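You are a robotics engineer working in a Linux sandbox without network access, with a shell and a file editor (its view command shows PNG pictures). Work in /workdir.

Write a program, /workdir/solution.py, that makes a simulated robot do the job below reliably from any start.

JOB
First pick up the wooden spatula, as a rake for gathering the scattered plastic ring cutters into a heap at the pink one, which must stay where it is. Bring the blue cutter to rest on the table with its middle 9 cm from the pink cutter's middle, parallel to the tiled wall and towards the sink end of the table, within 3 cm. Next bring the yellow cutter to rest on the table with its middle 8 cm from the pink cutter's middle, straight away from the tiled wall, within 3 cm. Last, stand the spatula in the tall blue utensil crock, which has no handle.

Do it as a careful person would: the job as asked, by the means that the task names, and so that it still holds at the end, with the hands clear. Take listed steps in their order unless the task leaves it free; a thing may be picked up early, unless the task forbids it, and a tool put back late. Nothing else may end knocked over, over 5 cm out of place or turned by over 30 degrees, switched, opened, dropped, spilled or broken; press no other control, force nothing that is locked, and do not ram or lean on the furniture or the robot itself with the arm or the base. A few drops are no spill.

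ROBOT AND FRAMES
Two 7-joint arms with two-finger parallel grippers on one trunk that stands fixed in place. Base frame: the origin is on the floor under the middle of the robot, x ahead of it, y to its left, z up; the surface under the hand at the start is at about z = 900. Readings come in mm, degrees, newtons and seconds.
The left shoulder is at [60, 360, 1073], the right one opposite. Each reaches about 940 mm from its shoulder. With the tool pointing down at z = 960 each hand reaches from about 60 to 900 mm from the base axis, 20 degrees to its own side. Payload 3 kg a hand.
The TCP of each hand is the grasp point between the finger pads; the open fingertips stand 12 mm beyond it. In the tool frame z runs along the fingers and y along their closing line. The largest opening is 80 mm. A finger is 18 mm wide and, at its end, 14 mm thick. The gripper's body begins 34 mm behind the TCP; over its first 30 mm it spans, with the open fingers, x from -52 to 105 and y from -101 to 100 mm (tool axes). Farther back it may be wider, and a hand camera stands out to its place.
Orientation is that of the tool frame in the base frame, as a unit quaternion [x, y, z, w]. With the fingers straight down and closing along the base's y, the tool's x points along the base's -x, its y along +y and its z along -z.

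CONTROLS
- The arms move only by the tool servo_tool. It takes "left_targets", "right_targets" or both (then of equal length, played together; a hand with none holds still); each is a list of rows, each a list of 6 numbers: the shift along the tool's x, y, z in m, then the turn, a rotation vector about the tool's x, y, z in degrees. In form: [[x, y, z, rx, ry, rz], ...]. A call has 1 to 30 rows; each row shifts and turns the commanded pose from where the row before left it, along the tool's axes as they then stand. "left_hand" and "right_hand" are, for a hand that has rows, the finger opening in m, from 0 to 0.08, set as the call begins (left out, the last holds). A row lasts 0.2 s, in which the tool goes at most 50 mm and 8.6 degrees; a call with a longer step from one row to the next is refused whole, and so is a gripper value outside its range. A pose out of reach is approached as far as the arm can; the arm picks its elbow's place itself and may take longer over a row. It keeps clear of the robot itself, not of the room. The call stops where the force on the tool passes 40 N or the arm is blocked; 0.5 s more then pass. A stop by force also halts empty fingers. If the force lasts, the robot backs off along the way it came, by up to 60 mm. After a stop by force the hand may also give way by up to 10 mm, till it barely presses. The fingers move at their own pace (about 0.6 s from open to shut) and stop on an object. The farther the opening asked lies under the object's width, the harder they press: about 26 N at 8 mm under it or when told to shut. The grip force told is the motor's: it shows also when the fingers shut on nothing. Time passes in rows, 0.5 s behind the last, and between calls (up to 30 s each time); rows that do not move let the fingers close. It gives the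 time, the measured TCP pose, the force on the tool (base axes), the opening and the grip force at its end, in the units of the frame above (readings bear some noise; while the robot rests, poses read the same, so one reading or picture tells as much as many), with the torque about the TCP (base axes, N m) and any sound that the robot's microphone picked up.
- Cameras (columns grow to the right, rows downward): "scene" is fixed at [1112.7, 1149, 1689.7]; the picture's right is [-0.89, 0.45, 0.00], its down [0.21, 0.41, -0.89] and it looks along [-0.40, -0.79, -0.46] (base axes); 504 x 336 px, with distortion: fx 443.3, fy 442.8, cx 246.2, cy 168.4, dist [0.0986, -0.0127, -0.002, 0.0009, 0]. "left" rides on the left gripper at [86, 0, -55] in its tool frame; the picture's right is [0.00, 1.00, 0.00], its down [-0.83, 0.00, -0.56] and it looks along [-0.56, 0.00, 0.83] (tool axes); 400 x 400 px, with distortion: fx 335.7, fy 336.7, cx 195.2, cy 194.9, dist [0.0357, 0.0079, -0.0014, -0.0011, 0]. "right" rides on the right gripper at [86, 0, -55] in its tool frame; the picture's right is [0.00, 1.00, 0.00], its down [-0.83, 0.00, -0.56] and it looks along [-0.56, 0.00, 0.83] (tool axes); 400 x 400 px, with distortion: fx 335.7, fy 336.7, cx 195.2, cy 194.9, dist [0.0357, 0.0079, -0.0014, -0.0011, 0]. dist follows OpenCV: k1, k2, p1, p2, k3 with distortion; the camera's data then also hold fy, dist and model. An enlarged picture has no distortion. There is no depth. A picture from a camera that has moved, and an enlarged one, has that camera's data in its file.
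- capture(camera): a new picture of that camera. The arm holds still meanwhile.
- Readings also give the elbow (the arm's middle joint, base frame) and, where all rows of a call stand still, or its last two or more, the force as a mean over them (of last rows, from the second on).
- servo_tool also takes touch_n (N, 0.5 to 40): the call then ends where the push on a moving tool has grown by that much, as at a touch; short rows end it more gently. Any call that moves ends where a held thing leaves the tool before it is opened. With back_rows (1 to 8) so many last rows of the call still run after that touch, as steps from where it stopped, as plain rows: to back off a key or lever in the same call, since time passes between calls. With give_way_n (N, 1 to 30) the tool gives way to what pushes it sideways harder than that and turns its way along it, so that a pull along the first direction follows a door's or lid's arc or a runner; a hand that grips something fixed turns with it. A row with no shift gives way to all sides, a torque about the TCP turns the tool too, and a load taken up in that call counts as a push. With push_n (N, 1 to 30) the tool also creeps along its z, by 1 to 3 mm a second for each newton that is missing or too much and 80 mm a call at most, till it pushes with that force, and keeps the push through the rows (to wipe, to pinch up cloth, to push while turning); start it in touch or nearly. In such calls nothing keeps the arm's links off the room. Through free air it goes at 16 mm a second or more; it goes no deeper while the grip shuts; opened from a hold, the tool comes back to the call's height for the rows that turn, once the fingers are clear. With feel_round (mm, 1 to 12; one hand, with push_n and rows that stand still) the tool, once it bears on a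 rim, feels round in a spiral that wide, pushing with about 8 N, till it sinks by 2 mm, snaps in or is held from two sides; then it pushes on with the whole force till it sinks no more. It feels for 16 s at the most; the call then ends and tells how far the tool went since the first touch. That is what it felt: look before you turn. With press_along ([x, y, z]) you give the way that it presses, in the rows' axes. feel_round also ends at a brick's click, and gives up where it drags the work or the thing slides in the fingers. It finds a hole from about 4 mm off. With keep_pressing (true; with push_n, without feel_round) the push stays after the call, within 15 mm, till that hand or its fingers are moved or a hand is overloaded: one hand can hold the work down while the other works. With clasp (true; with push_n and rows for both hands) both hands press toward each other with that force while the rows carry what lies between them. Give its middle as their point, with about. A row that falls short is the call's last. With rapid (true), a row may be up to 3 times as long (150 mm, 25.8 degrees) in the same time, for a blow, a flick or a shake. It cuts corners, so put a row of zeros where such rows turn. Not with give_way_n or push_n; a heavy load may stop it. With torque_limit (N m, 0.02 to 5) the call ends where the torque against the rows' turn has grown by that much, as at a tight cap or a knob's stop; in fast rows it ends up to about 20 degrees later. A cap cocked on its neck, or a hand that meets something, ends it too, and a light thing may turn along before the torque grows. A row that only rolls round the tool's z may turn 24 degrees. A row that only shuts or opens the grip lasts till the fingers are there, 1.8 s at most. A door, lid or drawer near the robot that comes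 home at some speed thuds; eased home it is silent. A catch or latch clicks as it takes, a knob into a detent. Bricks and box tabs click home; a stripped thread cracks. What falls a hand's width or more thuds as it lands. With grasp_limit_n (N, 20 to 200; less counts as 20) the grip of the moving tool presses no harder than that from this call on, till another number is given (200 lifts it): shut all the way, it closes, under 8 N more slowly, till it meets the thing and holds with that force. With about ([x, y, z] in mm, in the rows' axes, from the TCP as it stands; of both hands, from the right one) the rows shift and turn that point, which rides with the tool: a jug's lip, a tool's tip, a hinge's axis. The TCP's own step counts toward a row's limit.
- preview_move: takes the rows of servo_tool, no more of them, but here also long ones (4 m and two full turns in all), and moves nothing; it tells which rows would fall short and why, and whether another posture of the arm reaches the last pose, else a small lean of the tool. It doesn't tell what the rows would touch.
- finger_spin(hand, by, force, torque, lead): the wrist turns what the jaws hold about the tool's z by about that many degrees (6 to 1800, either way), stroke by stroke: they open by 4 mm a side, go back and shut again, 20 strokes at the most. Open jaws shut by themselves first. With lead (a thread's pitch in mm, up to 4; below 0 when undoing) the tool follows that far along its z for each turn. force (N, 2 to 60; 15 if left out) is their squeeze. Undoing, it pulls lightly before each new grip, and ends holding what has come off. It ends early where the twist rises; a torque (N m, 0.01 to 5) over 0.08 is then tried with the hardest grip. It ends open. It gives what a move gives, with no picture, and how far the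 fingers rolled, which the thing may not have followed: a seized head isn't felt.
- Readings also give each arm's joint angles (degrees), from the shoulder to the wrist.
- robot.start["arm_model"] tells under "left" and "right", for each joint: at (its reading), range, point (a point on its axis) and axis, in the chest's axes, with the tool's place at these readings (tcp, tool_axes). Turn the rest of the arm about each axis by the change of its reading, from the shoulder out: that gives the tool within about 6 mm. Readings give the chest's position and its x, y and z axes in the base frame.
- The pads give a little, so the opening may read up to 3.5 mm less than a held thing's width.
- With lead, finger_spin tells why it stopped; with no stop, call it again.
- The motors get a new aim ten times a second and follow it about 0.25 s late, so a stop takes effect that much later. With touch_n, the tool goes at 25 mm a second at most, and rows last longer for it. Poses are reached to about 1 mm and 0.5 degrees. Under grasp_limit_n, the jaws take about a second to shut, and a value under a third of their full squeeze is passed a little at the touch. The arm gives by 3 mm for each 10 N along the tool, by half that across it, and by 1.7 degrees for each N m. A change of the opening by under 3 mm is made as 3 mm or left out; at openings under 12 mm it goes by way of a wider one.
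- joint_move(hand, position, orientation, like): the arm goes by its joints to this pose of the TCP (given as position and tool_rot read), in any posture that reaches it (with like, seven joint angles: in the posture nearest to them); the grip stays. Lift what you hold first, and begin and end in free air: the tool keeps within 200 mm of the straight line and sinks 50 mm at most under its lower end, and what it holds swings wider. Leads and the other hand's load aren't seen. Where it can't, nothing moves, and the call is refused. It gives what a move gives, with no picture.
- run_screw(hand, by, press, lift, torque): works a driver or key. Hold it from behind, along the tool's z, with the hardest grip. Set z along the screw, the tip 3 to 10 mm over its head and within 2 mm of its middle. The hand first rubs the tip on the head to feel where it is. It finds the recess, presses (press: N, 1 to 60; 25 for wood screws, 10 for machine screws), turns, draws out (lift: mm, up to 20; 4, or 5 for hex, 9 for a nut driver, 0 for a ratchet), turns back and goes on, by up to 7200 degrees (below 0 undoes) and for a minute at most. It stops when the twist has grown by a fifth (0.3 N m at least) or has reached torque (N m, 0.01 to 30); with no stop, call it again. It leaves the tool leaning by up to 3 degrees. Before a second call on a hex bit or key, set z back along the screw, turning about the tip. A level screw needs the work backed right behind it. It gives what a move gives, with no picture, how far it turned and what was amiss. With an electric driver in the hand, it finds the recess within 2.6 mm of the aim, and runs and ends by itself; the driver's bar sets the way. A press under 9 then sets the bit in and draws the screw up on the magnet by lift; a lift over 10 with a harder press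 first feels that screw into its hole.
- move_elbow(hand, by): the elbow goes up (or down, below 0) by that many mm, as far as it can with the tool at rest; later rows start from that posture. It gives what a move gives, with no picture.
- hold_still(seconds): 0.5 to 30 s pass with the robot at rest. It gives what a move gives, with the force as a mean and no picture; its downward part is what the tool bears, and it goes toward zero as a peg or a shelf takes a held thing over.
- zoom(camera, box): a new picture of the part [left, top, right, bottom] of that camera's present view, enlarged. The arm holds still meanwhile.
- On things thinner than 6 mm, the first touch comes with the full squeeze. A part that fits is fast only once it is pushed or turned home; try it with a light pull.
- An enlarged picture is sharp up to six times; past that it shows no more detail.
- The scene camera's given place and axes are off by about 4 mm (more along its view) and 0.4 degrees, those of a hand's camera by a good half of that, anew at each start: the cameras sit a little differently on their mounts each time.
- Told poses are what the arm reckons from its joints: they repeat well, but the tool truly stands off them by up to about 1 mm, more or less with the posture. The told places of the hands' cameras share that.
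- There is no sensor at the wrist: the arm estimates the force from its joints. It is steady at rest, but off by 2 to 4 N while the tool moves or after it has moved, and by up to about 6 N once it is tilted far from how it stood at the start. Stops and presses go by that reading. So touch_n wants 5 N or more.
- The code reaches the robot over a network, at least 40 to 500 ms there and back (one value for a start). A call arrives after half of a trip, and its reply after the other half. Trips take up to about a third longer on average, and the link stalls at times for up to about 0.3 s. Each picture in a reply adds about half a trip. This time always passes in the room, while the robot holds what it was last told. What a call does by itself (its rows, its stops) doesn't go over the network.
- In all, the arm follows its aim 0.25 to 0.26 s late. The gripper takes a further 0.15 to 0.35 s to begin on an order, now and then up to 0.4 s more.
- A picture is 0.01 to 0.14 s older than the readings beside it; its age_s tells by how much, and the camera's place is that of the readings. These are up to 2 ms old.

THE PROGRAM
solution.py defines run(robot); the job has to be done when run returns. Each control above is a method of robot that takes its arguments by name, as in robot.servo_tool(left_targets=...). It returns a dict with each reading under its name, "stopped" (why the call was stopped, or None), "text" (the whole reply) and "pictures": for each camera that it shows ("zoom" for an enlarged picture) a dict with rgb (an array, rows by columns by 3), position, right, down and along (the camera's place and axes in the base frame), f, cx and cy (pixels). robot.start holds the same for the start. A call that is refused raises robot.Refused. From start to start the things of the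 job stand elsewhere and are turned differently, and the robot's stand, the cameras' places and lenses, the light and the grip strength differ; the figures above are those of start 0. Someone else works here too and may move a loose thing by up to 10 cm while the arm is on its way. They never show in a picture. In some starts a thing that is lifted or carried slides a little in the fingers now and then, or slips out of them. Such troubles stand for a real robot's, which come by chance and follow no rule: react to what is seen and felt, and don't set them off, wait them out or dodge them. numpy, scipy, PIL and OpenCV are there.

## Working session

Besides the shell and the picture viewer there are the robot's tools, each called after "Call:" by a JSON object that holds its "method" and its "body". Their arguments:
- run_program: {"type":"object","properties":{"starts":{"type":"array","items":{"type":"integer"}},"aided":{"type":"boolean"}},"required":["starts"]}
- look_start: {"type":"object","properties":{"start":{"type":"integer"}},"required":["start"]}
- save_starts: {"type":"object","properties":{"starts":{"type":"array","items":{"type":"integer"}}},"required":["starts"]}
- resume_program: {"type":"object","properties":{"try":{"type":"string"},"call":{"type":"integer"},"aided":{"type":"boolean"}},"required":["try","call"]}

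Start 0 reads:
clock: 0.0
left_position: [559.2, 247.6, 1334.6]
left_tool_rot: [0.0, 1.0, 0.0, -0.001]
left_contact_force: [0.0, 0.0, 0.0]
left_ft_torque: [0.0, 0.0, 0.0]
left_gripper_width: 79.9
left_grip_force: 0.0
left_joint angles: [5.0, -4.1, 7.2, 84.1, 0.5, 100.0, 12.3]
left_elbow: [118.1, 344.0, 1394.0]
right_position: [603.3, -300.7, 1277.0]
right_tool_rot: [-0.001, 1.0, 0.0, 0.0]
right_contact_force: [0.0, 0.0, 0.0]
right_ft_torque: [0.0, 0.0, 0.0]
right_gripper_width: 79.9
right_grip_force: 0.0
right_joint angles: [4.4, -1.0, 1.8, 89.3, 0.0, 91.7, 6.1]
right_elbow: [137.1, -350.9, 1389.8]
chest position: [-0.1, 0.0, 1073.1]
chest axes: [[1.0, 0.0002, 0.0], [-0.0002, 1.0, 0.0], [0.0, 0.0, 1.0]]
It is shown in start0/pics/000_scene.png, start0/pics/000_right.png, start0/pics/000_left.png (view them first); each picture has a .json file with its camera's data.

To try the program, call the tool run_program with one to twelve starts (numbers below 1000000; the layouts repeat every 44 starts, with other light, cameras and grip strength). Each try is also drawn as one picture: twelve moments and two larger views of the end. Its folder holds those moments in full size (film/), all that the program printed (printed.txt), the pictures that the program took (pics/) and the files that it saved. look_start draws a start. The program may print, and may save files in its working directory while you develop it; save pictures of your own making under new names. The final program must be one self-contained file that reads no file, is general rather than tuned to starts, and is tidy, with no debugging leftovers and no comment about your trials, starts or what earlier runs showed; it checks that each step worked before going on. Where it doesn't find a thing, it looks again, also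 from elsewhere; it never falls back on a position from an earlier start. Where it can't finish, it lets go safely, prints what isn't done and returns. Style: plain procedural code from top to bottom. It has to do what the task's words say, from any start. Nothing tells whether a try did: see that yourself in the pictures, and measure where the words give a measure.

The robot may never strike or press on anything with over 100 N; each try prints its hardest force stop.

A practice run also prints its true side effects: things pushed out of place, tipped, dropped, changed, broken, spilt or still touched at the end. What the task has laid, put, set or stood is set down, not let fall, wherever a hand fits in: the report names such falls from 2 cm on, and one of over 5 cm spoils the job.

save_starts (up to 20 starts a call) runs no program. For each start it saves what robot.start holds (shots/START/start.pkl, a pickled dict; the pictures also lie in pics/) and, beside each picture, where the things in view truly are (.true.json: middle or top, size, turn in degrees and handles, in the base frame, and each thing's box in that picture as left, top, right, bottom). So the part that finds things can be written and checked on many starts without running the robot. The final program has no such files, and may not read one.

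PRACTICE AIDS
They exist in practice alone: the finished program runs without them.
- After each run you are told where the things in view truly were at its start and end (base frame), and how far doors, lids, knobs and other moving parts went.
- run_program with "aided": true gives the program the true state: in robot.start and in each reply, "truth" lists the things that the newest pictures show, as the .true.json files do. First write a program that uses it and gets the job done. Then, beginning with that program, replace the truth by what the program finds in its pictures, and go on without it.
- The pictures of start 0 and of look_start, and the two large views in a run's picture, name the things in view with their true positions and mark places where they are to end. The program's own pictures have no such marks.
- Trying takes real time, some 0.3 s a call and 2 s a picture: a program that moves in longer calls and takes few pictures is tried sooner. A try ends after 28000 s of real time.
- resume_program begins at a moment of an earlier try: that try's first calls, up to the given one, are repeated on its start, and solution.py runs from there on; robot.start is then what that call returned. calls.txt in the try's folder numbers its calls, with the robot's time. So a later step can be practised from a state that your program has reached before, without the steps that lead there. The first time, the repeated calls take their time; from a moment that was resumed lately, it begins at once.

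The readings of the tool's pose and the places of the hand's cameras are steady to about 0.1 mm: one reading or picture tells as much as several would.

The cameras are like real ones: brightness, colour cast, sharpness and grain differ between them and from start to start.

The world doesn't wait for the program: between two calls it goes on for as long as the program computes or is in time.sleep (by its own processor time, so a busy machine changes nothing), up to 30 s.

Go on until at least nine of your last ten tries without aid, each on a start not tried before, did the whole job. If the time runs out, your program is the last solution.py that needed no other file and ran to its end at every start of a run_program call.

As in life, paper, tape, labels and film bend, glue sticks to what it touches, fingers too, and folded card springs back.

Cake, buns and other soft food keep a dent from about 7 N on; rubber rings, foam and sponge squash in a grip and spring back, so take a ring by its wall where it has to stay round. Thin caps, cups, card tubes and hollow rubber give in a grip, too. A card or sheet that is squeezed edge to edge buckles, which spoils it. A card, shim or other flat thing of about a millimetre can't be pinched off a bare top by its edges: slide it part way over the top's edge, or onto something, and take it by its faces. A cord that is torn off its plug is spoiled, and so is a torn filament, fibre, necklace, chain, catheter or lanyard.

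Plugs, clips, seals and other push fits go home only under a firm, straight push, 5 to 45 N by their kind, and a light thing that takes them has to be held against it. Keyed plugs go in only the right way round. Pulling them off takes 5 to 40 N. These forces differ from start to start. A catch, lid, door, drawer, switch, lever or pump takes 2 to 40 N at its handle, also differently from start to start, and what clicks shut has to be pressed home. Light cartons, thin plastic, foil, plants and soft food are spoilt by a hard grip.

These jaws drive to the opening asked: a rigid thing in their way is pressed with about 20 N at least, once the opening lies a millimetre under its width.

```bash
cd /workdir; ls -laR . | head -50; cat start0/pics/*.json; nproc; free -g; python3 -c "import numpy, scipy, cv2, PIL; print(numpy.__version__, scipy.__version__, cv2.__version__, PIL.__version__)"; python3 --version; pip list 2>/dev/null
```

```text
.:
total 16
drwxr-xr-x  4 agent agent 4096 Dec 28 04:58 .
drwxr-xr-x 22 root  root  4096 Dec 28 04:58 ..
drwxr-xr-x  2 agent agent 4096 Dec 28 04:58 pics
drwxr-xr-x  3 agent agent 4096 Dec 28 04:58 start0

./pics:
total 8
drwxr-xr-x 2 agent agent 4096 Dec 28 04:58 .
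drwxr-xr-x 4 agent agent 4096 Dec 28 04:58 ..

./start0:
total 12
drwxr-xr-x 3 agent agent 4096 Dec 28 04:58 .
drwxr-xr-x 4 agent agent 4096 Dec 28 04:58 ..
drwxr-xr-x 2 agent agent 4096 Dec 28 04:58 pics

./start0/pics:
total 736
drwxr-xr-x 2 agent agent   4096 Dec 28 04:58 .
drwxr-xr-x 3 agent agent   4096 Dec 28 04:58 ..
-rw-r--r-- 1 agent agent    274 Jan  1  1970 000_left.json
-rw-r--r-- 1 agent agent 209609 Jan  1  1970 000_left.png
-rw-r--r-- 1 agent agent    275 Jan  1  1970 000_right.json
-rw-r--r-- 1 agent agent 235003 Jan  1  1970 000_right.png
-rw-r--r-- 1 agent agent    276 Jan  1  1970 000_scene.json
-rw-r--r-- 1 agent agent 282620 Jan  1  1970 000_scene.png
{"position": [474.8, 247.8, 1389.6], "right": [0.0008, 1.0, -0.0004], "down": [0.8279, -0.0005, 0.5609], "along": [0.5609, -0.0008, -0.8279], "f": 335.7, "cx": 195.2, "cy": 194.9, "fy": 336.7, "dist": [0.0357, 0.0079, -0.0014, -0.0011, 0], "model": "radial", "age_s": 0.043}{"position": [517.0, -299.6, 1331.5], "right": [-0.0006, 1.0, -0.0006], "down": [0.8276, 0.0009, 0.5614], "along": [0.5614, -0.0002, -0.8276], "f": 335.7, "cx": 195.2, "cy": 194.9, "fy": 336.7, "dist": [0.0357, 0.0079, -0.0014, -0.0011, 0], "model": "radial", "age_s": 0.045}{"position": [1112.7, 1149.0, 1689.7], "right": [-0.8926, 0.4509, 0.0], "down": [0.2071, 0.4101, -0.8882], "along": [-0.4005, -0.7928, -0.4594], "f": 443.3, "cx": 246.2, "cy": 168.4, "fy": 442.8, "dist": [0.0986, -0.0127, -0.002, 0.0009, 0], "model": "radial", "age_s": 0.039}2
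               total        used        free      shared  buff/cache   available
Mem:               3           0           3           0           0           3
Swap:              0           0           0
2.3.5 1.16.1 4.12.0 12.3.0
Python 3.13.15
```

View /workdir/start0/pics/000_scene.png

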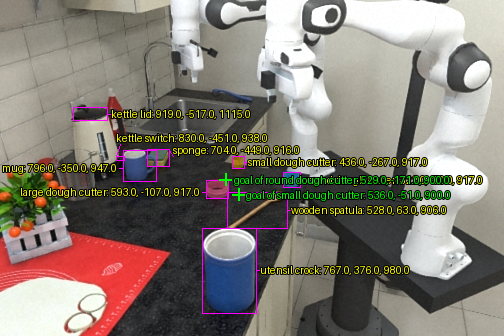

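View /workdir/start0/pics/000_right.png

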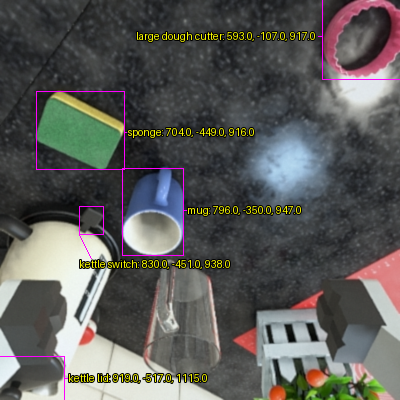

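View /workdir/start0/pics/000_left.png

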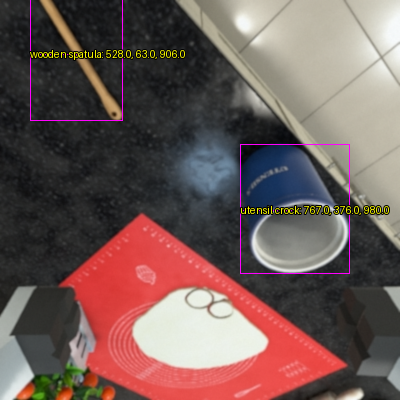

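Call:
{"method": "save_starts", "body": {"starts": [0,1,2,3,4,5,6,7,8,9,10,11,12,13,14,15,16,17,18,19]}}

```text
shots/0: start.pkl, pics/000_scene.true.json, pics/000_right.true.json, pics/000_left.true.json
shots/1: start.pkl, pics/000_scene.true.json, pics/000_right.true.json, pics/000_left.true.json
shots/2: start.pkl, pics/000_scene.true.json, pics/000_right.true.json, pics/000_left.true.json
shots/3: start.pkl, pics/000_scene.true.json, pics/000_right.true.json, pics/000_left.true.json
shots/4: start.pkl, pics/000_scene.true.json, pics/000_right.true.json, pics/000_left.true.json
shots/5: start.pkl, pics/000_scene.true.json, pics/000_right.true.json, pics/000_left.true.json
shots/6: start.pkl, pics/000_scene.true.json, pics/000_right.true.json, pics/000_left.true.json
shots/7: start.pkl, pics/000_scene.true.json, pics/000_right.true.json, pics/000_left.true.json
shots/8: start.pkl, pics/000_scene.true.json, pics/000_right.true.json, pics/000_left.true.json
shots/9: start.pkl, pics/000_scene.true.json, pics/000_right.true.json, pics/000_left.true.json
shots/10: start.pkl, pics/000_scene.true.json, pics/000_right.true.json, pics/000_left.true.json
shots/11: start.pkl, pics/000_scene.true.json, pics/000_right.true.json, pics/000_left.true.json
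shots/12: start.pkl, pics/000_scene.true.json, pics/000_right.true.json, pics/000_left.true.json
shots/13: start.pkl, pics/000_scene.true.json, pics/000_right.true.json, pics/000_left.true.json
shots/14: start.pkl, pics/000_scene.true.json, pics/000_right.true.json, pics/000_left.true.json
shots/15: start.pkl, pics/000_scene.true.json, pics/000_right.true.json, pics/000_left.true.json
shots/16: start.pkl, pics/000_scene.true.json, pics/000_right.true.json, pics/000_left.true.json
shots/17: start.pkl, pics/000_scene.true.json, pics/000_right.true.json, pics/000_left.true.json
shots/18: start.pkl, pics/000_scene.true.json, pics/000_right.true.json, pics/000_left.true.json
shots/19: start.pkl, pics/000_scene.true.json, pics/000_right.true.json, pics/000_left.true.json
```

Call:
{"method": "look_start", "body": {"start": 1}}

```text
clock: 0.0
left_position: [457.1, 162.0, 1366.8]
left_tool_rot: [0.0, 1.0, 0.0, 0.0]
left_contact_force: [0.0, 0.0, 0.0]
left_ft_torque: [0.0, 0.0, 0.0]
left_gripper_width: 79.9
left_grip_force: 0.0
left_joint angles: [14.8, -14.2, 9.3, 89.7, 2.4, 104.3, 24.4]
left_elbow: [58.1, 347.0, 1398.8]
right_position: [574.0, -293.4, 1321.3]
right_tool_rot: [0.0, 1.0, 0.0, 0.0]
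right_contact_force: [0.0, 0.0, 0.0]
right_ft_torque: [0.0, 0.0, 0.0]
right_gripper_width: 79.9
right_grip_force: 0.2
right_joint angles: [4.6, -3.8, 2.6, 85.9, 0.2, 97.9, 7.2]
right_elbow: [121.1, -350.9, 1393.9]
chest position: [-0.0, -0.1, 1073.1]
chest axes: [[1.0, 0.0002, 0.0], [-0.0002, 1.0, 0.0], [0.0, 0.0, 1.0]]
pictures: runs/002_start1/pics/000_scene.png, runs/002_start1/pics/000_right.png, runs/002_start1/pics/000_left.png
```

```bash
cd /workdir; ls shots/0 shots/0/pics; for f in shots/0/pics/*.true.json; do echo $f; cat $f; echo; done; python3 -c "
import pickle
d=pickle.load(open('shots/0/start.pkl','rb'))
for k,v in d.items():
    if k=='pictures':
        for c,p in v.items(): print(c,{a:(b if a!='rgb' else b.shape) for a,b in p.items()})
    else: print(k,repr(v))
"
```

```text
shots/0:
pics
start.pkl

shots/0/pics:
000_left.json
000_left.png
000_left.true.json
000_right.json
000_right.png
000_right.true.json
000_scene.json
000_scene.png
000_scene.true.json
shots/0/pics/000_left.true.json
{"time_s": 0.0, "things": [{"name": "wooden spatula", "centre": [528.0, 63.0, 906.0], "size": [297.0, 57.0, 11.0], "yaw": -155.0, "tilt": 0, "foot_top_z": [900.0, 911.0], "handles": [[584.0, 89.0, 906.0]], "box": [30, -16, 122, 120]}, {"name": "round dough cutter", "centre": [322.0, -50.0, 917.0], "size": [61.0, 61.0, 34.0], "yaw": 57.0, "tilt": 0, "foot_top_z": [900.0, 934.0]}, {"name": "table right end", "top": [834.0, -283.0, 900.0], "size": [540.0, 640.0], "yaw": -135.0}, {"name": "small dough cutter", "centre": [436.0, -267.0, 917.0], "size": [47.0, 47.0, 34.0], "yaw": -50.0, "tilt": 0, "foot_top_z": [900.0, 934.0]}, {"name": "table front strip", "top": [986.0, 499.0, 900.0], "size": [1800.0, 240.0], "yaw": -135.0}, {"name": "utensil crock", "centre": [767.0, 376.0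, 980.0], "size": [125.0, 122.0, 160.0], "yaw": -50.0, "tilt": 0, "foot_top_z": [900.0, 1060.0], "box": [240, 144, 349, 273]}, {"name": "mug", "centre": [796.0, -350.0, 947.0], "size": [116.0, 78.0, 95.0], "yaw": 165.0, "tilt": 0, "foot_top_z": [900.0, 995.0], "handles": [[744.0, -336.0, 955.0]]}, {"name": "sponge", "centre": [704.0, -449.0, 916.0], "corners": [[707.0, -503.0, 903.0], [752.0, -425.0, 903.0], [700.0, -395.0, 903.0], [655.0, -473.0, 929.0]], "top_z": 932.0}, {"name": "large dough cutter", "centre": [593.0, -107.0, 917.0], "size": [79.0, 79.0, 34.0], "yaw": -135.0, "tilt": 0, "foot_top_z": [900.0, 934.0]}, {"name": "kettle lid", "centre": [919.0, -517.0, 1115.0], "handles": [[933.0, -510.0, 1138.0]], "moves": "turns", "axis": [0.42, -0.91, 0.0], "pivot": [866.0, -541.0, 1115.0], "now": -0.0, "shut_open": [0.0, 82.0]}, {"name": "kettle switch", "centre": [830.0, -451.0, 938.0], "handles": [[826.0, -449.0, 942.0]], "moves": "turns", "axis": [-0.58, -0.82, 0.0], "pivot": [862.0, -474.0, 938.0], "now": 0.0, "shut_open": [0.0, 14.0]}]}
shots/0/pics/000_right.true.json
{"time_s": 0.0, "things": [{"name": "wooden spatula", "centre": [528.0, 63.0, 906.0], "size": [297.0, 57.0, 11.0], "yaw": -155.0, "tilt": 0, "foot_top_z": [900.0, 911.0], "handles": [[584.0, 89.0, 906.0]]}, {"name": "round dough cutter", "centre": [322.0, -50.0, 917.0], "size": [61.0, 61.0, 34.0], "yaw": 57.0, "tilt": 0, "foot_top_z": [900.0, 934.0]}, {"name": "table right end", "top": [834.0, -283.0, 900.0], "size": [540.0, 640.0], "yaw": -135.0}, {"name": "small dough cutter", "centre": [436.0, -267.0, 917.0], "size": [47.0, 47.0, 34.0], "yaw": -50.0, "tilt": 0, "foot_top_z": [900.0, 934.0]}, {"name": "table front strip", "top": [986.0, 499.0, 900.0], "size": [1800.0, 240.0], "yaw": -135.0}, {"name":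 "utensil crock", "centre": [767.0, 376.0, 980.0], "size": [125.0, 122.0, 160.0], "yaw": -50.0, "tilt": 0, "foot_top_z": [900.0, 1060.0]}, {"name": "mug", "centre": [796.0, -350.0, 947.0], "size": [116.0, 78.0, 95.0], "yaw": 165.0, "tilt": 0, "foot_top_z": [900.0, 995.0], "handles": [[744.0, -336.0, 955.0]], "box": [122, 168, 183, 255]}, {"name": "sponge", "centre": [704.0, -449.0, 916.0], "corners": [[707.0, -503.0, 903.0], [752.0, -425.0, 903.0], [700.0, -395.0, 903.0], [655.0, -473.0, 929.0]], "top_z": 932.0, "box": [36, 91, 124, 169]}, {"name": "large dough cutter", "centre": [593.0, -107.0, 917.0], "size": [79.0, 79.0, 34.0], "yaw": -135.0, "tilt": 0, "foot_top_z": [900.0, 934.0], "box": [322, -3, 405, 79]}, {"name": "kettle lid", "centre": [919.0, -517.0, 1115.0], "handles": [[933.0, -510.0, 1138.0]], "moves": "turns", "axis": [0.42, -0.91, 0.0], "pivot": [866.0, -541.0, 1115.0], "now": -0.0, "shut_open": [0.0, 82.0], "box": [-5, 356, 64, 405]}, {"name": "kettle switch", "centre": [830.0, -451.0, 938.0], "handles": [[826.0, -449.0, 942.0]], "moves": "turns", "axis": [-0.58, -0.82, 0.0], "pivot": [862.0, -474.0, 938.0], "now": 0.0, "shut_open": [0.0, 14.0], "box": [79, 206, 103, 234]}]}
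shots/0/pics/000_scene.true.json
{"time_s": 0.0, "things": [{"name": "wooden spatula", "centre": [528.0, 63.0, 906.0], "size": [297.0, 57.0, 11.0], "yaw": -155.0, "tilt": 0, "foot_top_z": [900.0, 911.0], "handles": [[584.0, 89.0, 906.0]], "box": [227, 192, 287, 228]}, {"name": "round dough cutter", "centre": [322.0, -50.0, 917.0], "size": [61.0, 61.0, 34.0], "yaw": 57.0, "tilt": 0, "foot_top_z": [900.0, 934.0], "box": [283, 172, 300, 187]}, {"name": "table right end", "top": [834.0, -283.0, 900.0], "size": [540.0, 640.0], "yaw": -135.0}, {"name": "small dough cutter", "centre": [436.0, -267.0, 917.0], "size": [47.0, 47.0, 34.0], "yaw": -50.0, "tilt": 0, "foot_top_z": [900.0, 934.0], "box": [232, 156, 244, 168]}, {"name": "table front strip", "top": [986.0, 499.0, 900.0], "size": [1800.0, 240.0], "yaw": -135.0}, {"name": "utensil crock", "centre": [767.0, 376.0, 980.0], "size": [125.0, 122.0, 160.0], "yaw": -50.0, "tilt": 0, "foot_top_z": [900.0, 1060.0], "box": [202, 228, 256, 313]}, {"name": "mug", "centre": [796.0, -350.0, 947.0], "size": [116.0, 78.0, 95.0], "yaw": 165.0, "tilt": 0, "foot_top_z": [900.0, 995.0], "handles": [[744.0, -336.0, 955.0]], "box": [123, 150, 156, 181]}, {"name": "sponge", "centre": [704.0, -449.0, 916.0], "corners": [[707.0, -503.0, 903.0], [752.0, -425.0, 903.0], [700.0, -395.0, 903.0], [655.0, -473.0, 929.0]], "top_z": 932.0, "box": [147, 149, 169, 166]}, {"name": "large dough cutter", "centre": [593.0, -107.0, 917.0], "size": [79.0, 79.0, 34.0], "yaw": -135.0, "tilt": 0, "foot_top_z": [900.0, 934.0], "box": [206, 180, 228, 198]}, {"name": "kettle lid", "centre": [919.0, -517.0, 1115.0], "handles": [[933.0, -510.0, 1138.0]], "moves": "turns", "axis": [0.42, -0.91, 0.0], "pivot": [866.0, -541.0, 1115.0], "now": -0.0, "shut_open": [0.0, 82.0],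 "box": [73, 107, 107, 120]}, {"name": "kettle switch", "centre": [830.0, -451.0, 938.0], "handles": [[826.0, -449.0, 942.0]], "moves": "turns", "axis": [-0.58, -0.82, 0.0], "pivot": [862.0, -474.0, 938.0], "now": 0.0, "shut_open": [0.0, 14.0], "box": [116, 156, 124, 160]}]}
stopped None
text 'clock: 0.0\nleft_position: [559.2, 247.6, 1334.6]\nleft_tool_rot: [0.0, 1.0, 0.0, -0.001]\nleft_contact_force: [0.0, 0.0, 0.0]\nleft_ft_torque: [0.0, 0.0, 0.0]\nleft_gripper_width: 79.9\nleft_grip_force: 0.0\nleft_joint angles: [5.0, -4.1, 7.2, 84.1, 0.5, 100.0, 12.3]\nleft_elbow: [118.1, 344.0, 1394.0]\nright_position: [603.3, -300.7, 1277.0]\nright_tool_rot: [-0.001, 1.0, 0.0, 0.0]\nright_contact_force: [0.0, 0.0, 0.0]\nright_ft_torque: [0.0, 0.0, 0.0]\nright_gripper_width: 79.9\nright_grip_force: 0.0\nright_joint angles: [4.4, -1.0, 1.8, 89.3, 0.0, 91.7, 6.1]\nright_elbow: [137.1, -350.9, 1389.8]\nchest position: [-0.1, 0.0, 1073.1]\nchest axes: [[1.0, 0.0002, 0.0], [-0.0002, 1.0, 0.0], [0.0, 0.0, 1.0]]'
clock 0.0
left_position [559.2, 247.6, 1334.6]
left_tool_rot [0.0, 1.0, 0.0, -0.001]
left_contact_force [0.0, 0.0, 0.0]
left_ft_torque [0.0, 0.0, 0.0]
left_gripper_width 79.9
left_grip_force 0.0
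left_joint angles [5.0, -4.1, 7.2, 84.1, 0.5, 100.0, 12.3]
left_elbow [118.1, 344.0, 1394.0]
right_position [603.3, -300.7, 1277.0]
right_tool_rot [-0.001, 1.0, 0.0, 0.0]
right_contact_force [0.0, 0.0, 0.0]
right_ft_torque [0.0, 0.0, 0.0]
right_gripper_width 79.9
right_grip_force 0.0
right_joint angles [4.4, -1.0, 1.8, 89.3, 0.0, 91.7, 6.1]
right_elbow [137.1, -350.9, 1389.8]
chest position [-0.1, 0.0, 1073.1]
chest axes [[1.0, 0.0002, 0.0], [-0.0002, 1.0, 0.0], [0.0, 0.0, 1.0]]
scene {'position': array([1112.7, 1149. , 1689.7]), 'right': array([-0.8926,  0.4509,  0.    ]), 'down': array([ 0.2071,  0.4101, -0.8882]), 'along': array([-0.4005, -0.7928, -0.4594]), 'f': 443.3, 'cx': 246.2, 'cy': 168.4, 'fy': 442.8, 'dist': array([ 0.0986, -0.0127, -0.002 ,  0.0009,  0.    ]), 'model': 'radial', 'age_s': 0.039, 'rgb': (336, 504, 3)}
right {'position': array([ 517. , -299.6, 1331.5]), 'right': array([-6.e-04,  1.e+00, -6.e-04]), 'down': array([0.8276, 0.0009, 0.5614]), 'along': array([ 5.614e-01, -2.000e-04, -8.276e-01]), 'f': 335.7, 'cx': 195.2, 'cy': 194.9, 'fy': 336.7, 'dist': array([ 0.0357,  0.0079, -0.0014, -0.0011,  0.    ]), 'model': 'radial', 'age_s': 0.045, 'rgb': (400, 400, 3)}
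left {'position': array([ 474.8,  247.8, 1389.6]), 'right': array([ 8.e-04,  1.e+00, -4.e-04]), 'down': array([ 8.279e-01, -5.000e-04,  5.609e-01]), 'along': array([ 5.609e-01, -8.000e-04, -8.279e-01]), 'f': 335.7, 'cx': 195.2, 'cy': 194.9, 'fy': 336.7, 'dist': array([ 0.0357,  0.0079, -0.0014, -0.0011,  0.    ]), 'model': 'radial', 'age_s': 0.043, 'rgb': (400, 400, 3)}
arm_model {'left': {'at': [5.03, -4.07, 7.22, 84.07, 0.51, 100.02, 12.32], 'range': [[-164.0, 164.0], [-99.0, 99.0], [-164.0, 164.0], [6.0, 174.0], [-164.0, 164.0], [-33.0, 179.0], [-209.0, 119.0]], 'point': [[60.0, 360.0, 0.0], [60.0, 360.0, 0.0], [37.7, 362.0, 315.2], [118.1, 344.5, 321.0], [473.5, 266.1, 468.7], [473.5, 266.1, 468.7], [559.4, 247.3, 361.6]], 'axis': [[0.0, 0.0, -1.0], [0.0877, 0.9961, 0.0], [0.0706, -0.0062, -0.9975], [0.2119, 0.9773, 0.0089], [-0.9622, 0.2102, -0.173], [0.2134, 0.977, 0.0001], [0.0009, -0.0003, 1.0]], 'slides': [False, False, False, False, False, False, False], 'tcp': [559.3, 247.3, 261.6], 'tool_axes': [[-1.0, 0.0, 0.0009], [0.0, 1.0, 0.0003], [-0.0009, 0.0003, -1.0]]}, 'right': {'at': [4.38, -0.99, 1.82, 89.33, 0.02, 91.68, 6.11], 'range': [[-164.0, 164.0], [-99.0, 99.0], [-164.0, 164.0], [6.0, 174.0], [-164.0, 164.0], [-33.0, 179.0], [-209.0, 119.0]], 'point': [[60.0, -360.0, 0.0], [60.0, -360.0, 0.0], [54.5, -360.4, 316.0], [136.5, -351.5, 317.4], [515.8, -310.2, 411.0], [515.8, -310.2, 411.0], [603.2, -300.8, 304.0]], 'axis': [[0.0, 0.0, 1.0], [-0.0764, 0.9971, 0.0], [-0.0173, -0.0013, 0.9999], [-0.108, 0.9941, -0.0005], [0.9937, 0.108, 0.0291], [-0.108, 0.9941, -0.0003], [-0.0003, -0.0003, -1.0]], 'slides': [False, False, False, False, False, False, False], 'tcp': [603.2, -300.8, 204.0], 'tool_axes': [[-1.0, -0.0016, 0.0003], [-0.0016, 1.0, -0.0003], [-0.0003, -0.0003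, -1.0]]}}
```

View /workdir/runs/002_start1/pics/000_scene.png

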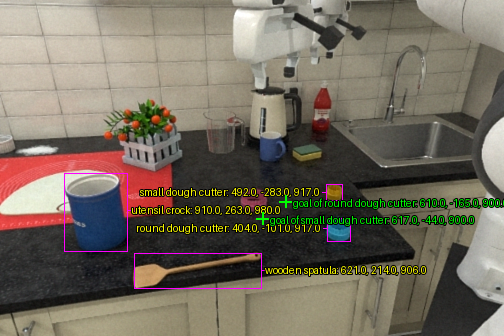

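```bash
cd /workdir; mkdir -p dev; cat > dev/overview.py <<'E'
import pickle, json, numpy as np, cv2, sys
def load(s):
    return pickle.load(open(f'/workdir/shots/{s}/start.pkl','rb'))
def truth(s):
    return {t['name']:t for t in json.load(open(f'/workdir/shots/{s}/pics/000_scene.true.json'))['things']}
if __name__=='__main__':
    for s in range(20):
        T=truth(s); d=load(s)
        o=f'{s:2d} '
        for n in ['wooden spatula','large dough cutter','round dough cutter','small dough cutter','utensil crock']:
            t=T.get(n)
            o+=f"{n[:5]} {t['centre'][:2] if t else None} {t['size'] if t else None} {t['yaw'] if t and n[0]=='w' else ''} | "
        print(o)
        print('    ',[(k,v.get('top'),v.get('size'),v.get('yaw')) for k,v in T.items() if 'table' in k], np.round(d['pictures']['scene']['position']), [k for k in T if 'table' not in k and 'cutter' not in k])
    for k in range(0,20,10):
        ims=[load(s)['pictures']['scene']['rgb'] for s in range(k,k+10)]
        ims=[cv2.putText(np.ascontiguousarray(i.copy()),str(k+j),(5,25),0,1,(255,0,255),2) for j,i in enumerate(ims)]
        ims+= [ims[0]*0]*2
        M=np.vstack([np.hstack(ims[i:i+3]) for i in range(0,12,3)])
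        cv2.imwrite(f'dev/ov{k}.png',M[...,::-1])
E
python3 dev/overview.py
```

```text
 0 woode [528.0, 63.0] [297.0, 57.0, 11.0] -155.0 | large [593.0, -107.0] [79.0, 79.0, 34.0]  | round [322.0, -50.0] [61.0, 61.0, 34.0]  | small [436.0, -267.0] [47.0, 47.0, 34.0]  | utens [767.0, 376.0] [125.0, 122.0, 160.0]  | 
     [('table right end', [834.0, -283.0, 900.0], [540.0, 640.0], -135.0), ('table front strip', [986.0, 499.0, 900.0], [1800.0, 240.0], -135.0)] [1113. 1149. 1690.] ['wooden spatula', 'utensil crock', 'mug', 'sponge', 'kettle lid', 'kettle switch']
 1 woode [621.0, 214.0] [297.0, 57.0, 11.0] 49.0 | large None None  | round [404.0, -101.0] [61.0, 61.0, 34.0]  | small [492.0, -283.0] [47.0, 47.0, 34.0]  | utens [910.0, 263.0] [125.0, 122.0, 160.0]  | 
     [('table right end', [834.0, -353.0, 900.0], [540.0, 640.0], -135.0), ('table front strip', [986.0, 428.0, 900.0], [1800.0, 240.0], -135.0)] [ 122.  744. 1514.] ['wooden spatula', 'utensil crock']
 2 woode [655.0, 245.0] [297.0, 57.0, 11.0] -135.0 | large None None  | round [528.0, -52.0] [61.0, 61.0, 34.0]  | small [571.0, -214.0] [47.0, 47.0, 34.0]  | utens [773.0, 169.0] [125.0, 122.0, 160.0]  | 
     [('table right end', [870.0, -247.0, 900.0], [540.0, 640.0], -135.0), ('table front strip', [1022.0, 534.0, 900.0], [1800.0, 240.0], -135.0)] [ 557.  904. 1311.] ['wooden spatula', 'utensil crock']
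 3 woode [626.0, 185.0] [297.0, 57.0, 11.0] 84.0 | large None None  | round [443.0, -40.0] [61.0, 61.0, 34.0]  | small [618.0, -287.0] [47.0, 47.0, 34.0]  | utens [955.0, 566.0] [125.0, 122.0, 160.0]  | 
     [('table right end', [834.0, -283.0, 900.0], [540.0, 640.0], -135.0), ('table front strip', [986.0, 499.0, 900.0], [1800.0, 240.0], -135.0)] [ 200.  857. 1604.] ['wooden spatula', 'utensil crock']
 4 woode [746.0, 105.0] [297.0, 57.0, 11.0] -24.0 | large None None  | round [542.0, -6.0] [61.0, 61.0, 34.0]  | small [566.0, -305.0] [47.0, 47.0, 34.0]  | utens [969.0, 391.0] [125.0, 122.0, 160.0]  | 
     [('table right end', [834.0, -283.0, 900.0], [540.0, 640.0], -135.0), ('table front strip', [986.0, 499.0, 900.0], [1800.0, 240.0], -135.0)] [1188.  901. 1462.] ['wooden spatula', 'utensil crock']
 5 woode [391.0, 54.0] [297.0, 57.0, 11.0] 11.0 | large [554.0, -75.0] [79.0, 79.0, 34.0]  | round [386.0, -291.0] [61.0, 61.0, 34.0]  | small [614.0, -317.0] [47.0, 47.0, 34.0]  | utens [353.0, 498.0] [125.0, 122.0, 160.0]  | 
     [('table right end', [840.0, -260.0, 900.0], [540.0, 640.0], -90.0), ('table front strip', [395.0, 400.0, 900.0], [1800.0, 240.0], -90.0)] [  67. 1488. 1475.] ['wooden spatula', 'utensil crock']
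 6 woode [620.0, 62.0] [297.0, 57.0, 11.0] 126.0 | large None None  | round [415.0, -93.0] [61.0, 61.0, 34.0]  | small [564.0, -378.0] [47.0, 47.0, 34.0]  | utens [829.0, 243.0] [125.0, 122.0, 160.0]  | 
     [('table right end', [834.0, -283.0, 900.0], [540.0, 640.0], -135.0), ('table front strip', [986.0, 499.0, 900.0], [1800.0, 240.0], -135.0)] [1237.  712. 1420.] ['wooden spatula', 'utensil crock']
 7 woode [423.0, -17.0] [297.0, 57.0, 11.0] 79.0 | large [531.0, -190.0] [79.0, 79.0, 34.0]  | round [395.0, -241.0] [61.0, 61.0, 34.0]  | small [522.0, -392.0] [47.0, 47.0, 34.0]  | utens [292.0, 399.0] [125.0, 122.0, 160.0]  | 
     [('table right end', [790.0, -310.0, 900.0], [540.0, 640.0], -90.0)] [  71. 1043. 1445.] ['wooden spatula', 'utensil crock']
 8 woode [712.0, 159.0] [297.0, 57.0, 11.0] -50.0 | large [612.0, -62.0] [79.0, 79.0, 34.0]  | round [488.0, -4.0] [61.0, 61.0, 34.0]  | small [670.0, -290.0] [47.0, 47.0, 34.0]  | utens [833.0, 294.0] [125.0, 122.0, 160.0]  | 
     [('table right end', [834.0, -283.0, 900.0], [540.0, 640.0], -135.0)] [  67. -896. 1357.] ['wooden spatula', 'utensil crock']
 9 woode [686.0, 206.0] [297.0, 57.0, 11.0] 25.0 | large None None  | round [465.0, -38.0] [61.0, 61.0, 34.0]  | small [589.0, -213.0] [47.0, 47.0, 34.0]  | utens [956.0, 365.0] [125.0, 122.0, 160.0]  | 
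     [('table right end', [905.0, -283.0, 900.0], [540.0, 640.0], -135.0), ('table front strip', [1057.0, 499.0, 900.0], [1800.0, 240.0], -135.0)] [-120.  998. 1353.] ['wooden spatula', 'utensil crock']
10 woode [705.0, 269.0] [297.0, 57.0, 11.0] 38.0 | large None None  | round [491.0, 105.0] [61.0, 61.0, 34.0]  | small [602.0, -141.0] [47.0, 47.0, 34.0]  | utens [862.0, 472.0] [125.0, 122.0, 160.0]  | 
     [('table right end', [870.0, -247.0, 900.0], [540.0, 640.0], -135.0), ('table front strip', [1022.0, 534.0, 900.0], [1800.0, 240.0], -135.0)] [ -82. 1084. 1376.] ['wooden spatula', 'utensil crock']
11 woode [670.0, 190.0] [297.0, 57.0, 11.0] 93.0 | large None None  | round [488.0, 8.0] [61.0, 61.0, 34.0]  | small [622.0, -234.0] [47.0, 47.0, 34.0]  | utens [842.0, 334.0] [125.0, 122.0, 160.0]  | 
     [('table right end', [834.0, -283.0, 900.0], [540.0, 640.0], -135.0), ('table front strip', [986.0, 499.0, 900.0], [1800.0, 240.0], -135.0)] [ 612.  979. 1396.] ['wooden spatula', 'utensil crock']
12 woode [636.0, 107.0] [297.0, 57.0, 11.0] 61.0 | large None None  | round [378.0, -5.0] [61.0, 61.0, 34.0]  | small [504.0, -278.0] [47.0, 47.0, 34.0]  | utens [854.0, 325.0] [125.0, 122.0, 160.0]  | 
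     [('table right end', [834.0, -283.0, 900.0], [540.0, 640.0], -135.0), ('table front strip', [986.0, 499.0, 900.0], [1800.0, 240.0], -135.0)] [1135.  840. 1551.] ['wooden spatula', 'utensil crock', 'mug', 'sponge']
13 woode [579.0, 36.0] [297.0, 57.0, 11.0] -133.0 | large [566.0, -160.0] [79.0, 79.0, 34.0]  | round [382.0, -99.0] [61.0, 61.0, 34.0]  | small [537.0, -346.0] [47.0, 47.0, 34.0]  | utens [803.0, 290.0] [125.0, 122.0, 160.0]  | 
     [('table right end', [834.0, -283.0, 900.0], [540.0, 640.0], -135.0)] [ 799.  877. 1439.] ['wooden spatula', 'utensil crock', 'mug', 'sponge', 'kettle lid', 'kettle switch']
14 woode [586.0, 168.0] [297.0, 57.0, 11.0] -158.0 | large [609.0, -95.0] [79.0, 79.0, 34.0]  | round [407.0, 48.0] [61.0, 61.0, 34.0]  | small [448.0, -242.0] [47.0, 47.0, 34.0]  | utens [841.0, 278.0] [125.0, 122.0, 160.0]  | 
     [('table right end', [834.0, -283.0, 900.0], [540.0, 640.0], -135.0), ('table front strip', [986.0, 499.0, 900.0], [1800.0, 240.0], -135.0)] [ 563.  924. 1430.] ['wooden spatula', 'utensil crock']
15 woode [663.0, 218.0] [297.0, 57.0, 11.0] 136.0 | large None None  | round [495.0, 79.0] [61.0, 61.0, 34.0]  | small [488.0, -191.0] [47.0, 47.0, 34.0]  | utens [902.0, 506.0] [125.0, 122.0, 160.0]  | 
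     [('table right end', [834.0, -283.0, 900.0], [540.0, 640.0], -135.0)] [ 142.  807. 1461.] ['wooden spatula', 'utensil crock']
16 woode [705.0, 247.0] [297.0, 57.0, 11.0] -174.0 | large None None  | round [507.0, 73.0] [61.0, 61.0, 34.0]  | small [571.0, -225.0] [47.0, 47.0, 34.0]  | utens [866.0, 424.0] [125.0, 122.0, 160.0]  | 
     [('table right end', [870.0, -247.0, 900.0], [540.0, 640.0], -135.0)] [1692.  455. 1533.] ['wooden spatula', 'utensil crock']
17 woode [373.0, 106.0] [297.0, 57.0, 11.0] 62.0 | large [579.0, -138.0] [79.0, 79.0, 34.0]  | round [378.0, -190.0] [61.0, 61.0, 34.0]  | small [637.0, -305.0] [47.0, 47.0, 34.0]  | utens [365.0, 474.0] [125.0, 122.0, 160.0]  | 
     [('table right end', [840.0, -60.0, 900.0], [540.0, 640.0], -90.0)] [ 388. 1232. 1407.] ['wooden spatula', 'utensil crock']
18 woode [552.0, 141.0] [297.0, 57.0, 11.0] -135.0 | large [615.0, -144.0] [79.0, 79.0, 34.0]  | round [506.0, -63.0] [61.0, 61.0, 34.0]  | small [593.0, -378.0] [47.0, 47.0, 34.0]  | utens [696.0, 82.0] [125.0, 122.0, 160.0]  | 
     [('table right end', [834.0, -283.0, 900.0], [540.0, 640.0], -135.0), ('table front strip', [986.0, 499.0, 900.0], [1800.0, 240.0], -135.0)] [ 321. 1153. 1382.] ['wooden spatula', 'utensil crock', 'sponge']
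19 woode [747.0, 206.0] [297.0, 57.0, 11.0] 23.0 | large None None  | round [585.0, 16.0] [61.0, 61.0, 34.0]  | small [599.0, -244.0] [47.0, 47.0, 34.0]  | utens [951.0, 398.0] [125.0, 122.0, 160.0]  | 
     [('table right end', [834.0, -283.0, 900.0], [540.0, 640.0], -135.0), ('table front strip', [986.0, 499.0, 900.0], [1800.0, 240.0], -135.0)] [ 834. 1043. 1502.] ['wooden spatula', 'utensil crock']
```

View /workdir/dev/ov0.png

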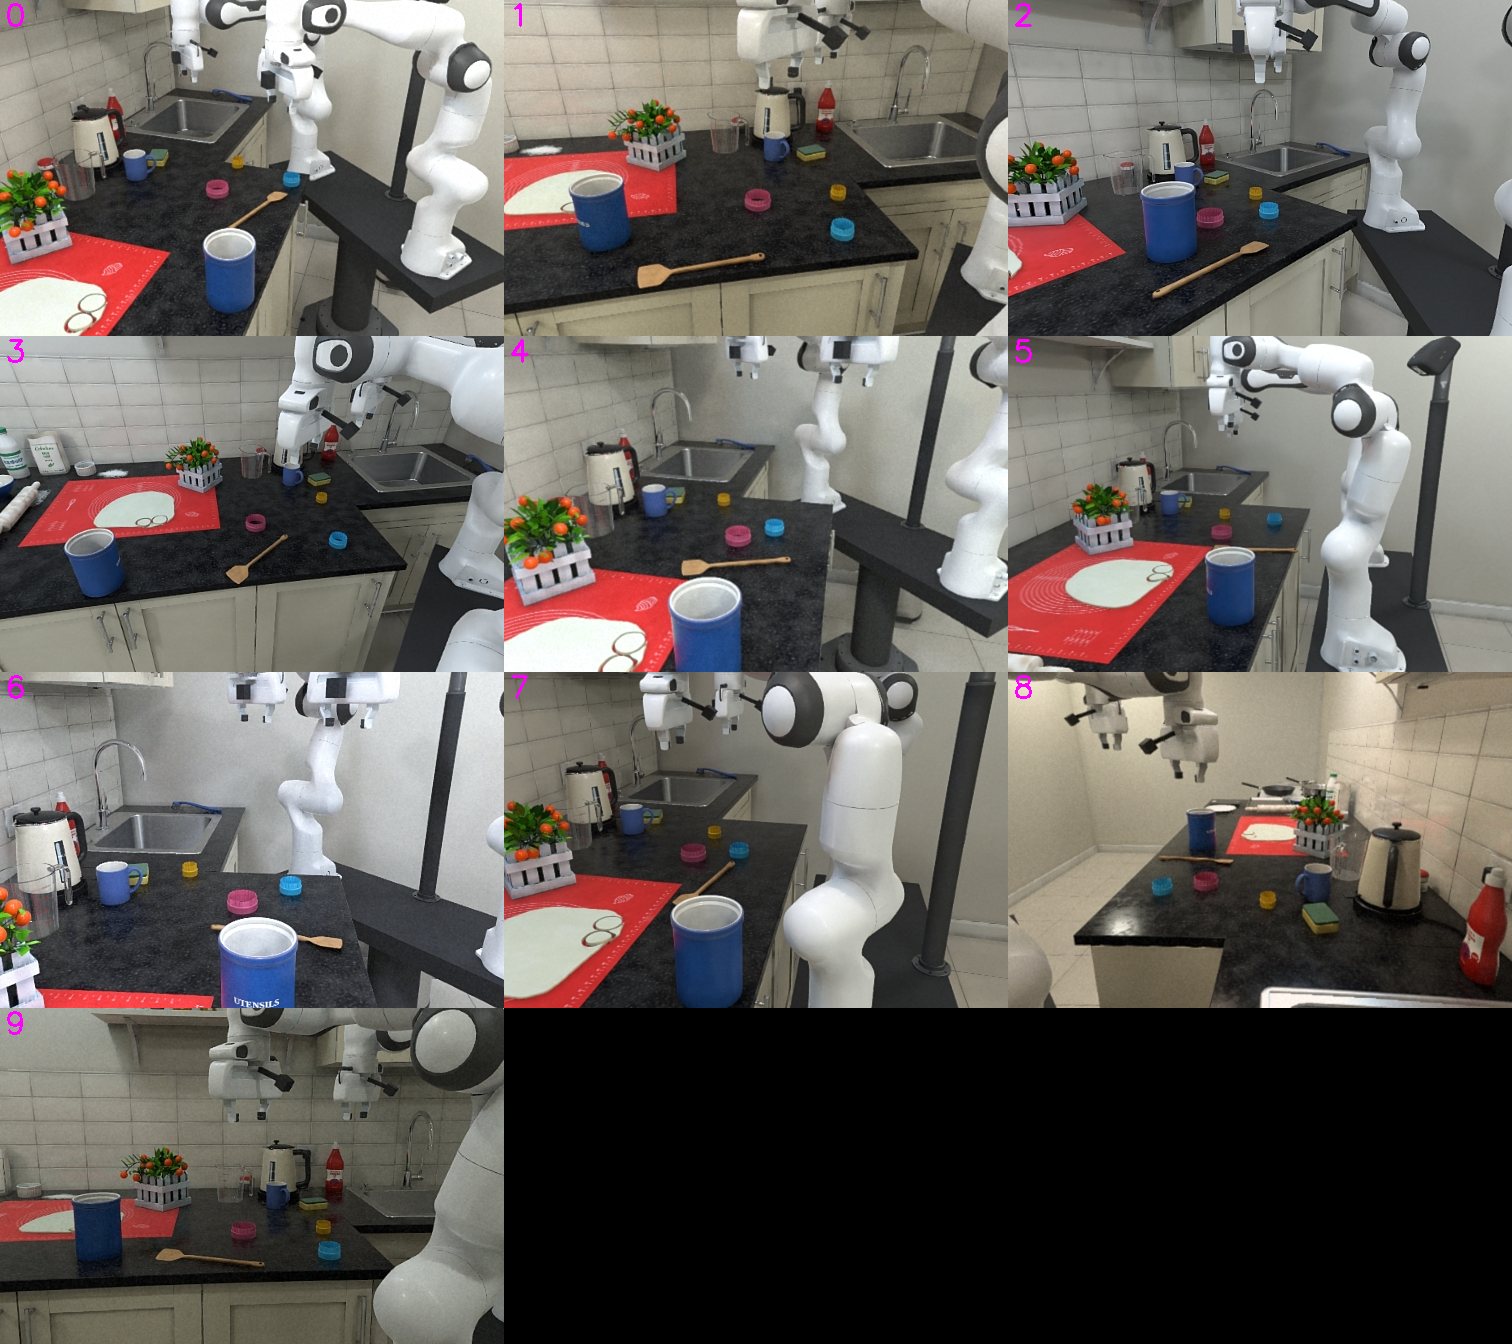

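View /workdir/dev/ov10.png

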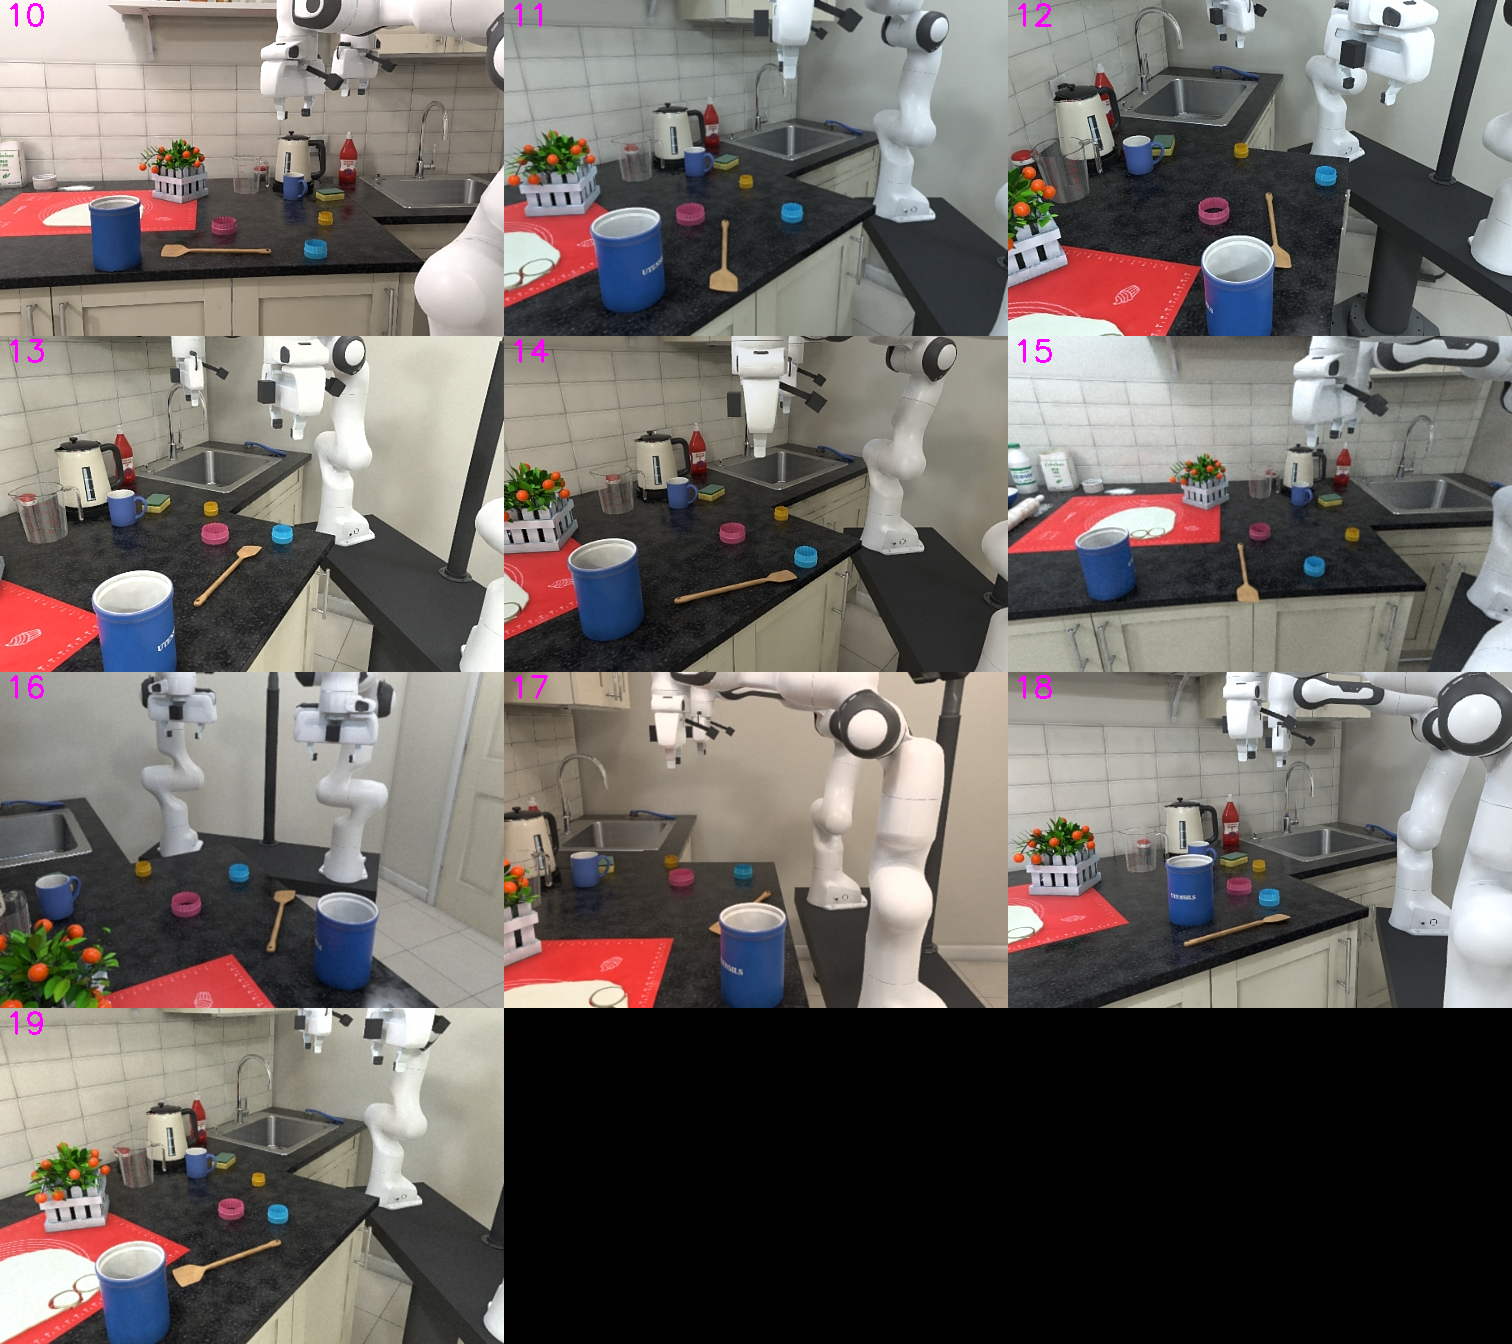

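```bash
cd /workdir; cat > solution.py <<'E'
import numpy as np, time
from scipy.spatial.transform import Rotation as Rot

def pose(r, hand):
    return np.array(r[hand+'_position'], float), Rot.from_quat(r[hand+'_tool_rot']).as_matrix()

def rows_to(p0, R0, p1, R1, step=40, turn=7):
    rv = Rot.from_matrix(R0.T@R1).as_rotvec()
    n = int(max(1, np.ceil(np.linalg.norm(p1-p0)/step), np.ceil(np.degrees(np.linalg.norm(rv))/turn)))
    rows=[]
    for i in range(n):
        Ri = R0@Rot.from_rotvec(rv*i/n).as_matrix()
        rows.append([*(Ri.T@(p1-p0)/n/1000), *np.degrees(rv/n)])
    return [[float(v) for v in r] for r in rows]

def down(yaw, pitch=0):
    return Rot.from_euler('z', yaw, degrees=True).as_matrix()@np.diag([-1.,1,-1])@Rot.from_euler('y', pitch, degrees=True).as_matrix()

def proj(pic, P):
    d=np.array(P)-pic['position']
    z=d@pic['along']
    return np.array([pic['cx']+pic['f']*(d@pic['right'])/z, pic['cy']+pic['f']*(d@pic['down'])/z])

def run(robot):
    r = robot.start
    T = {t['name']:t for t in r['truth']}
    print(r['truth'])
    sc=r['pictures']['scene']
    def zoom(cam, pic, P, h):
        c=proj(pic,P)
        box=[float(c[0]-h),float(c[1]-h),float(c[0]+h),float(c[1]+h)]
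        z=robot.zoom(camera=cam, box=box)
        print(box, z['text'], {k:(v if k!='rgb' else v.shape) for k,v in z['pictures']['zoom'].items()}, list(z.keys()))
    s=np.array(T['wooden spatula']['centre'])
    zoom('scene', sc, s, 70)
    zoom('scene', sc, s+[-70,-80,0]*np.array([1,1,1])*-1.3, 25)
    zoom('scene', sc, r['left_position'], 60)
    p,R=pose(r,'left')
    R1=down(49-90,34)
    if (R1@[-0.56,0,0.83])[2]>-0.99: R1=down(49-90,-34)
    p1=s+[0,0,330]-R1@[86,0,-55]
    t=time.time()
    r=robot.servo_tool(left_targets=rows_to(p,R,p1,R1))
    print(time.time()-t, r['text'], list(r['pictures']), p1)
    r=robot.capture(camera='left')
    print(r['text'])
    pic=r['pictures']['left']
    zoom('left', pic, s, 180)
    d=np.array([np.cos(np.radians(49)),np.sin(np.radians(49)),0])
    zoom('left', pic, s+d*100, 70)
    zoom('left', pic, s-d*100, 70)
    p,R=pose(r,'left')
    pv=robot.preview_move(left_targets=[[0,0,-0.1,0,0,0],[-0.6,0,0,0,0,0]])
    print(pv)
E
```

```text
(no output)
```

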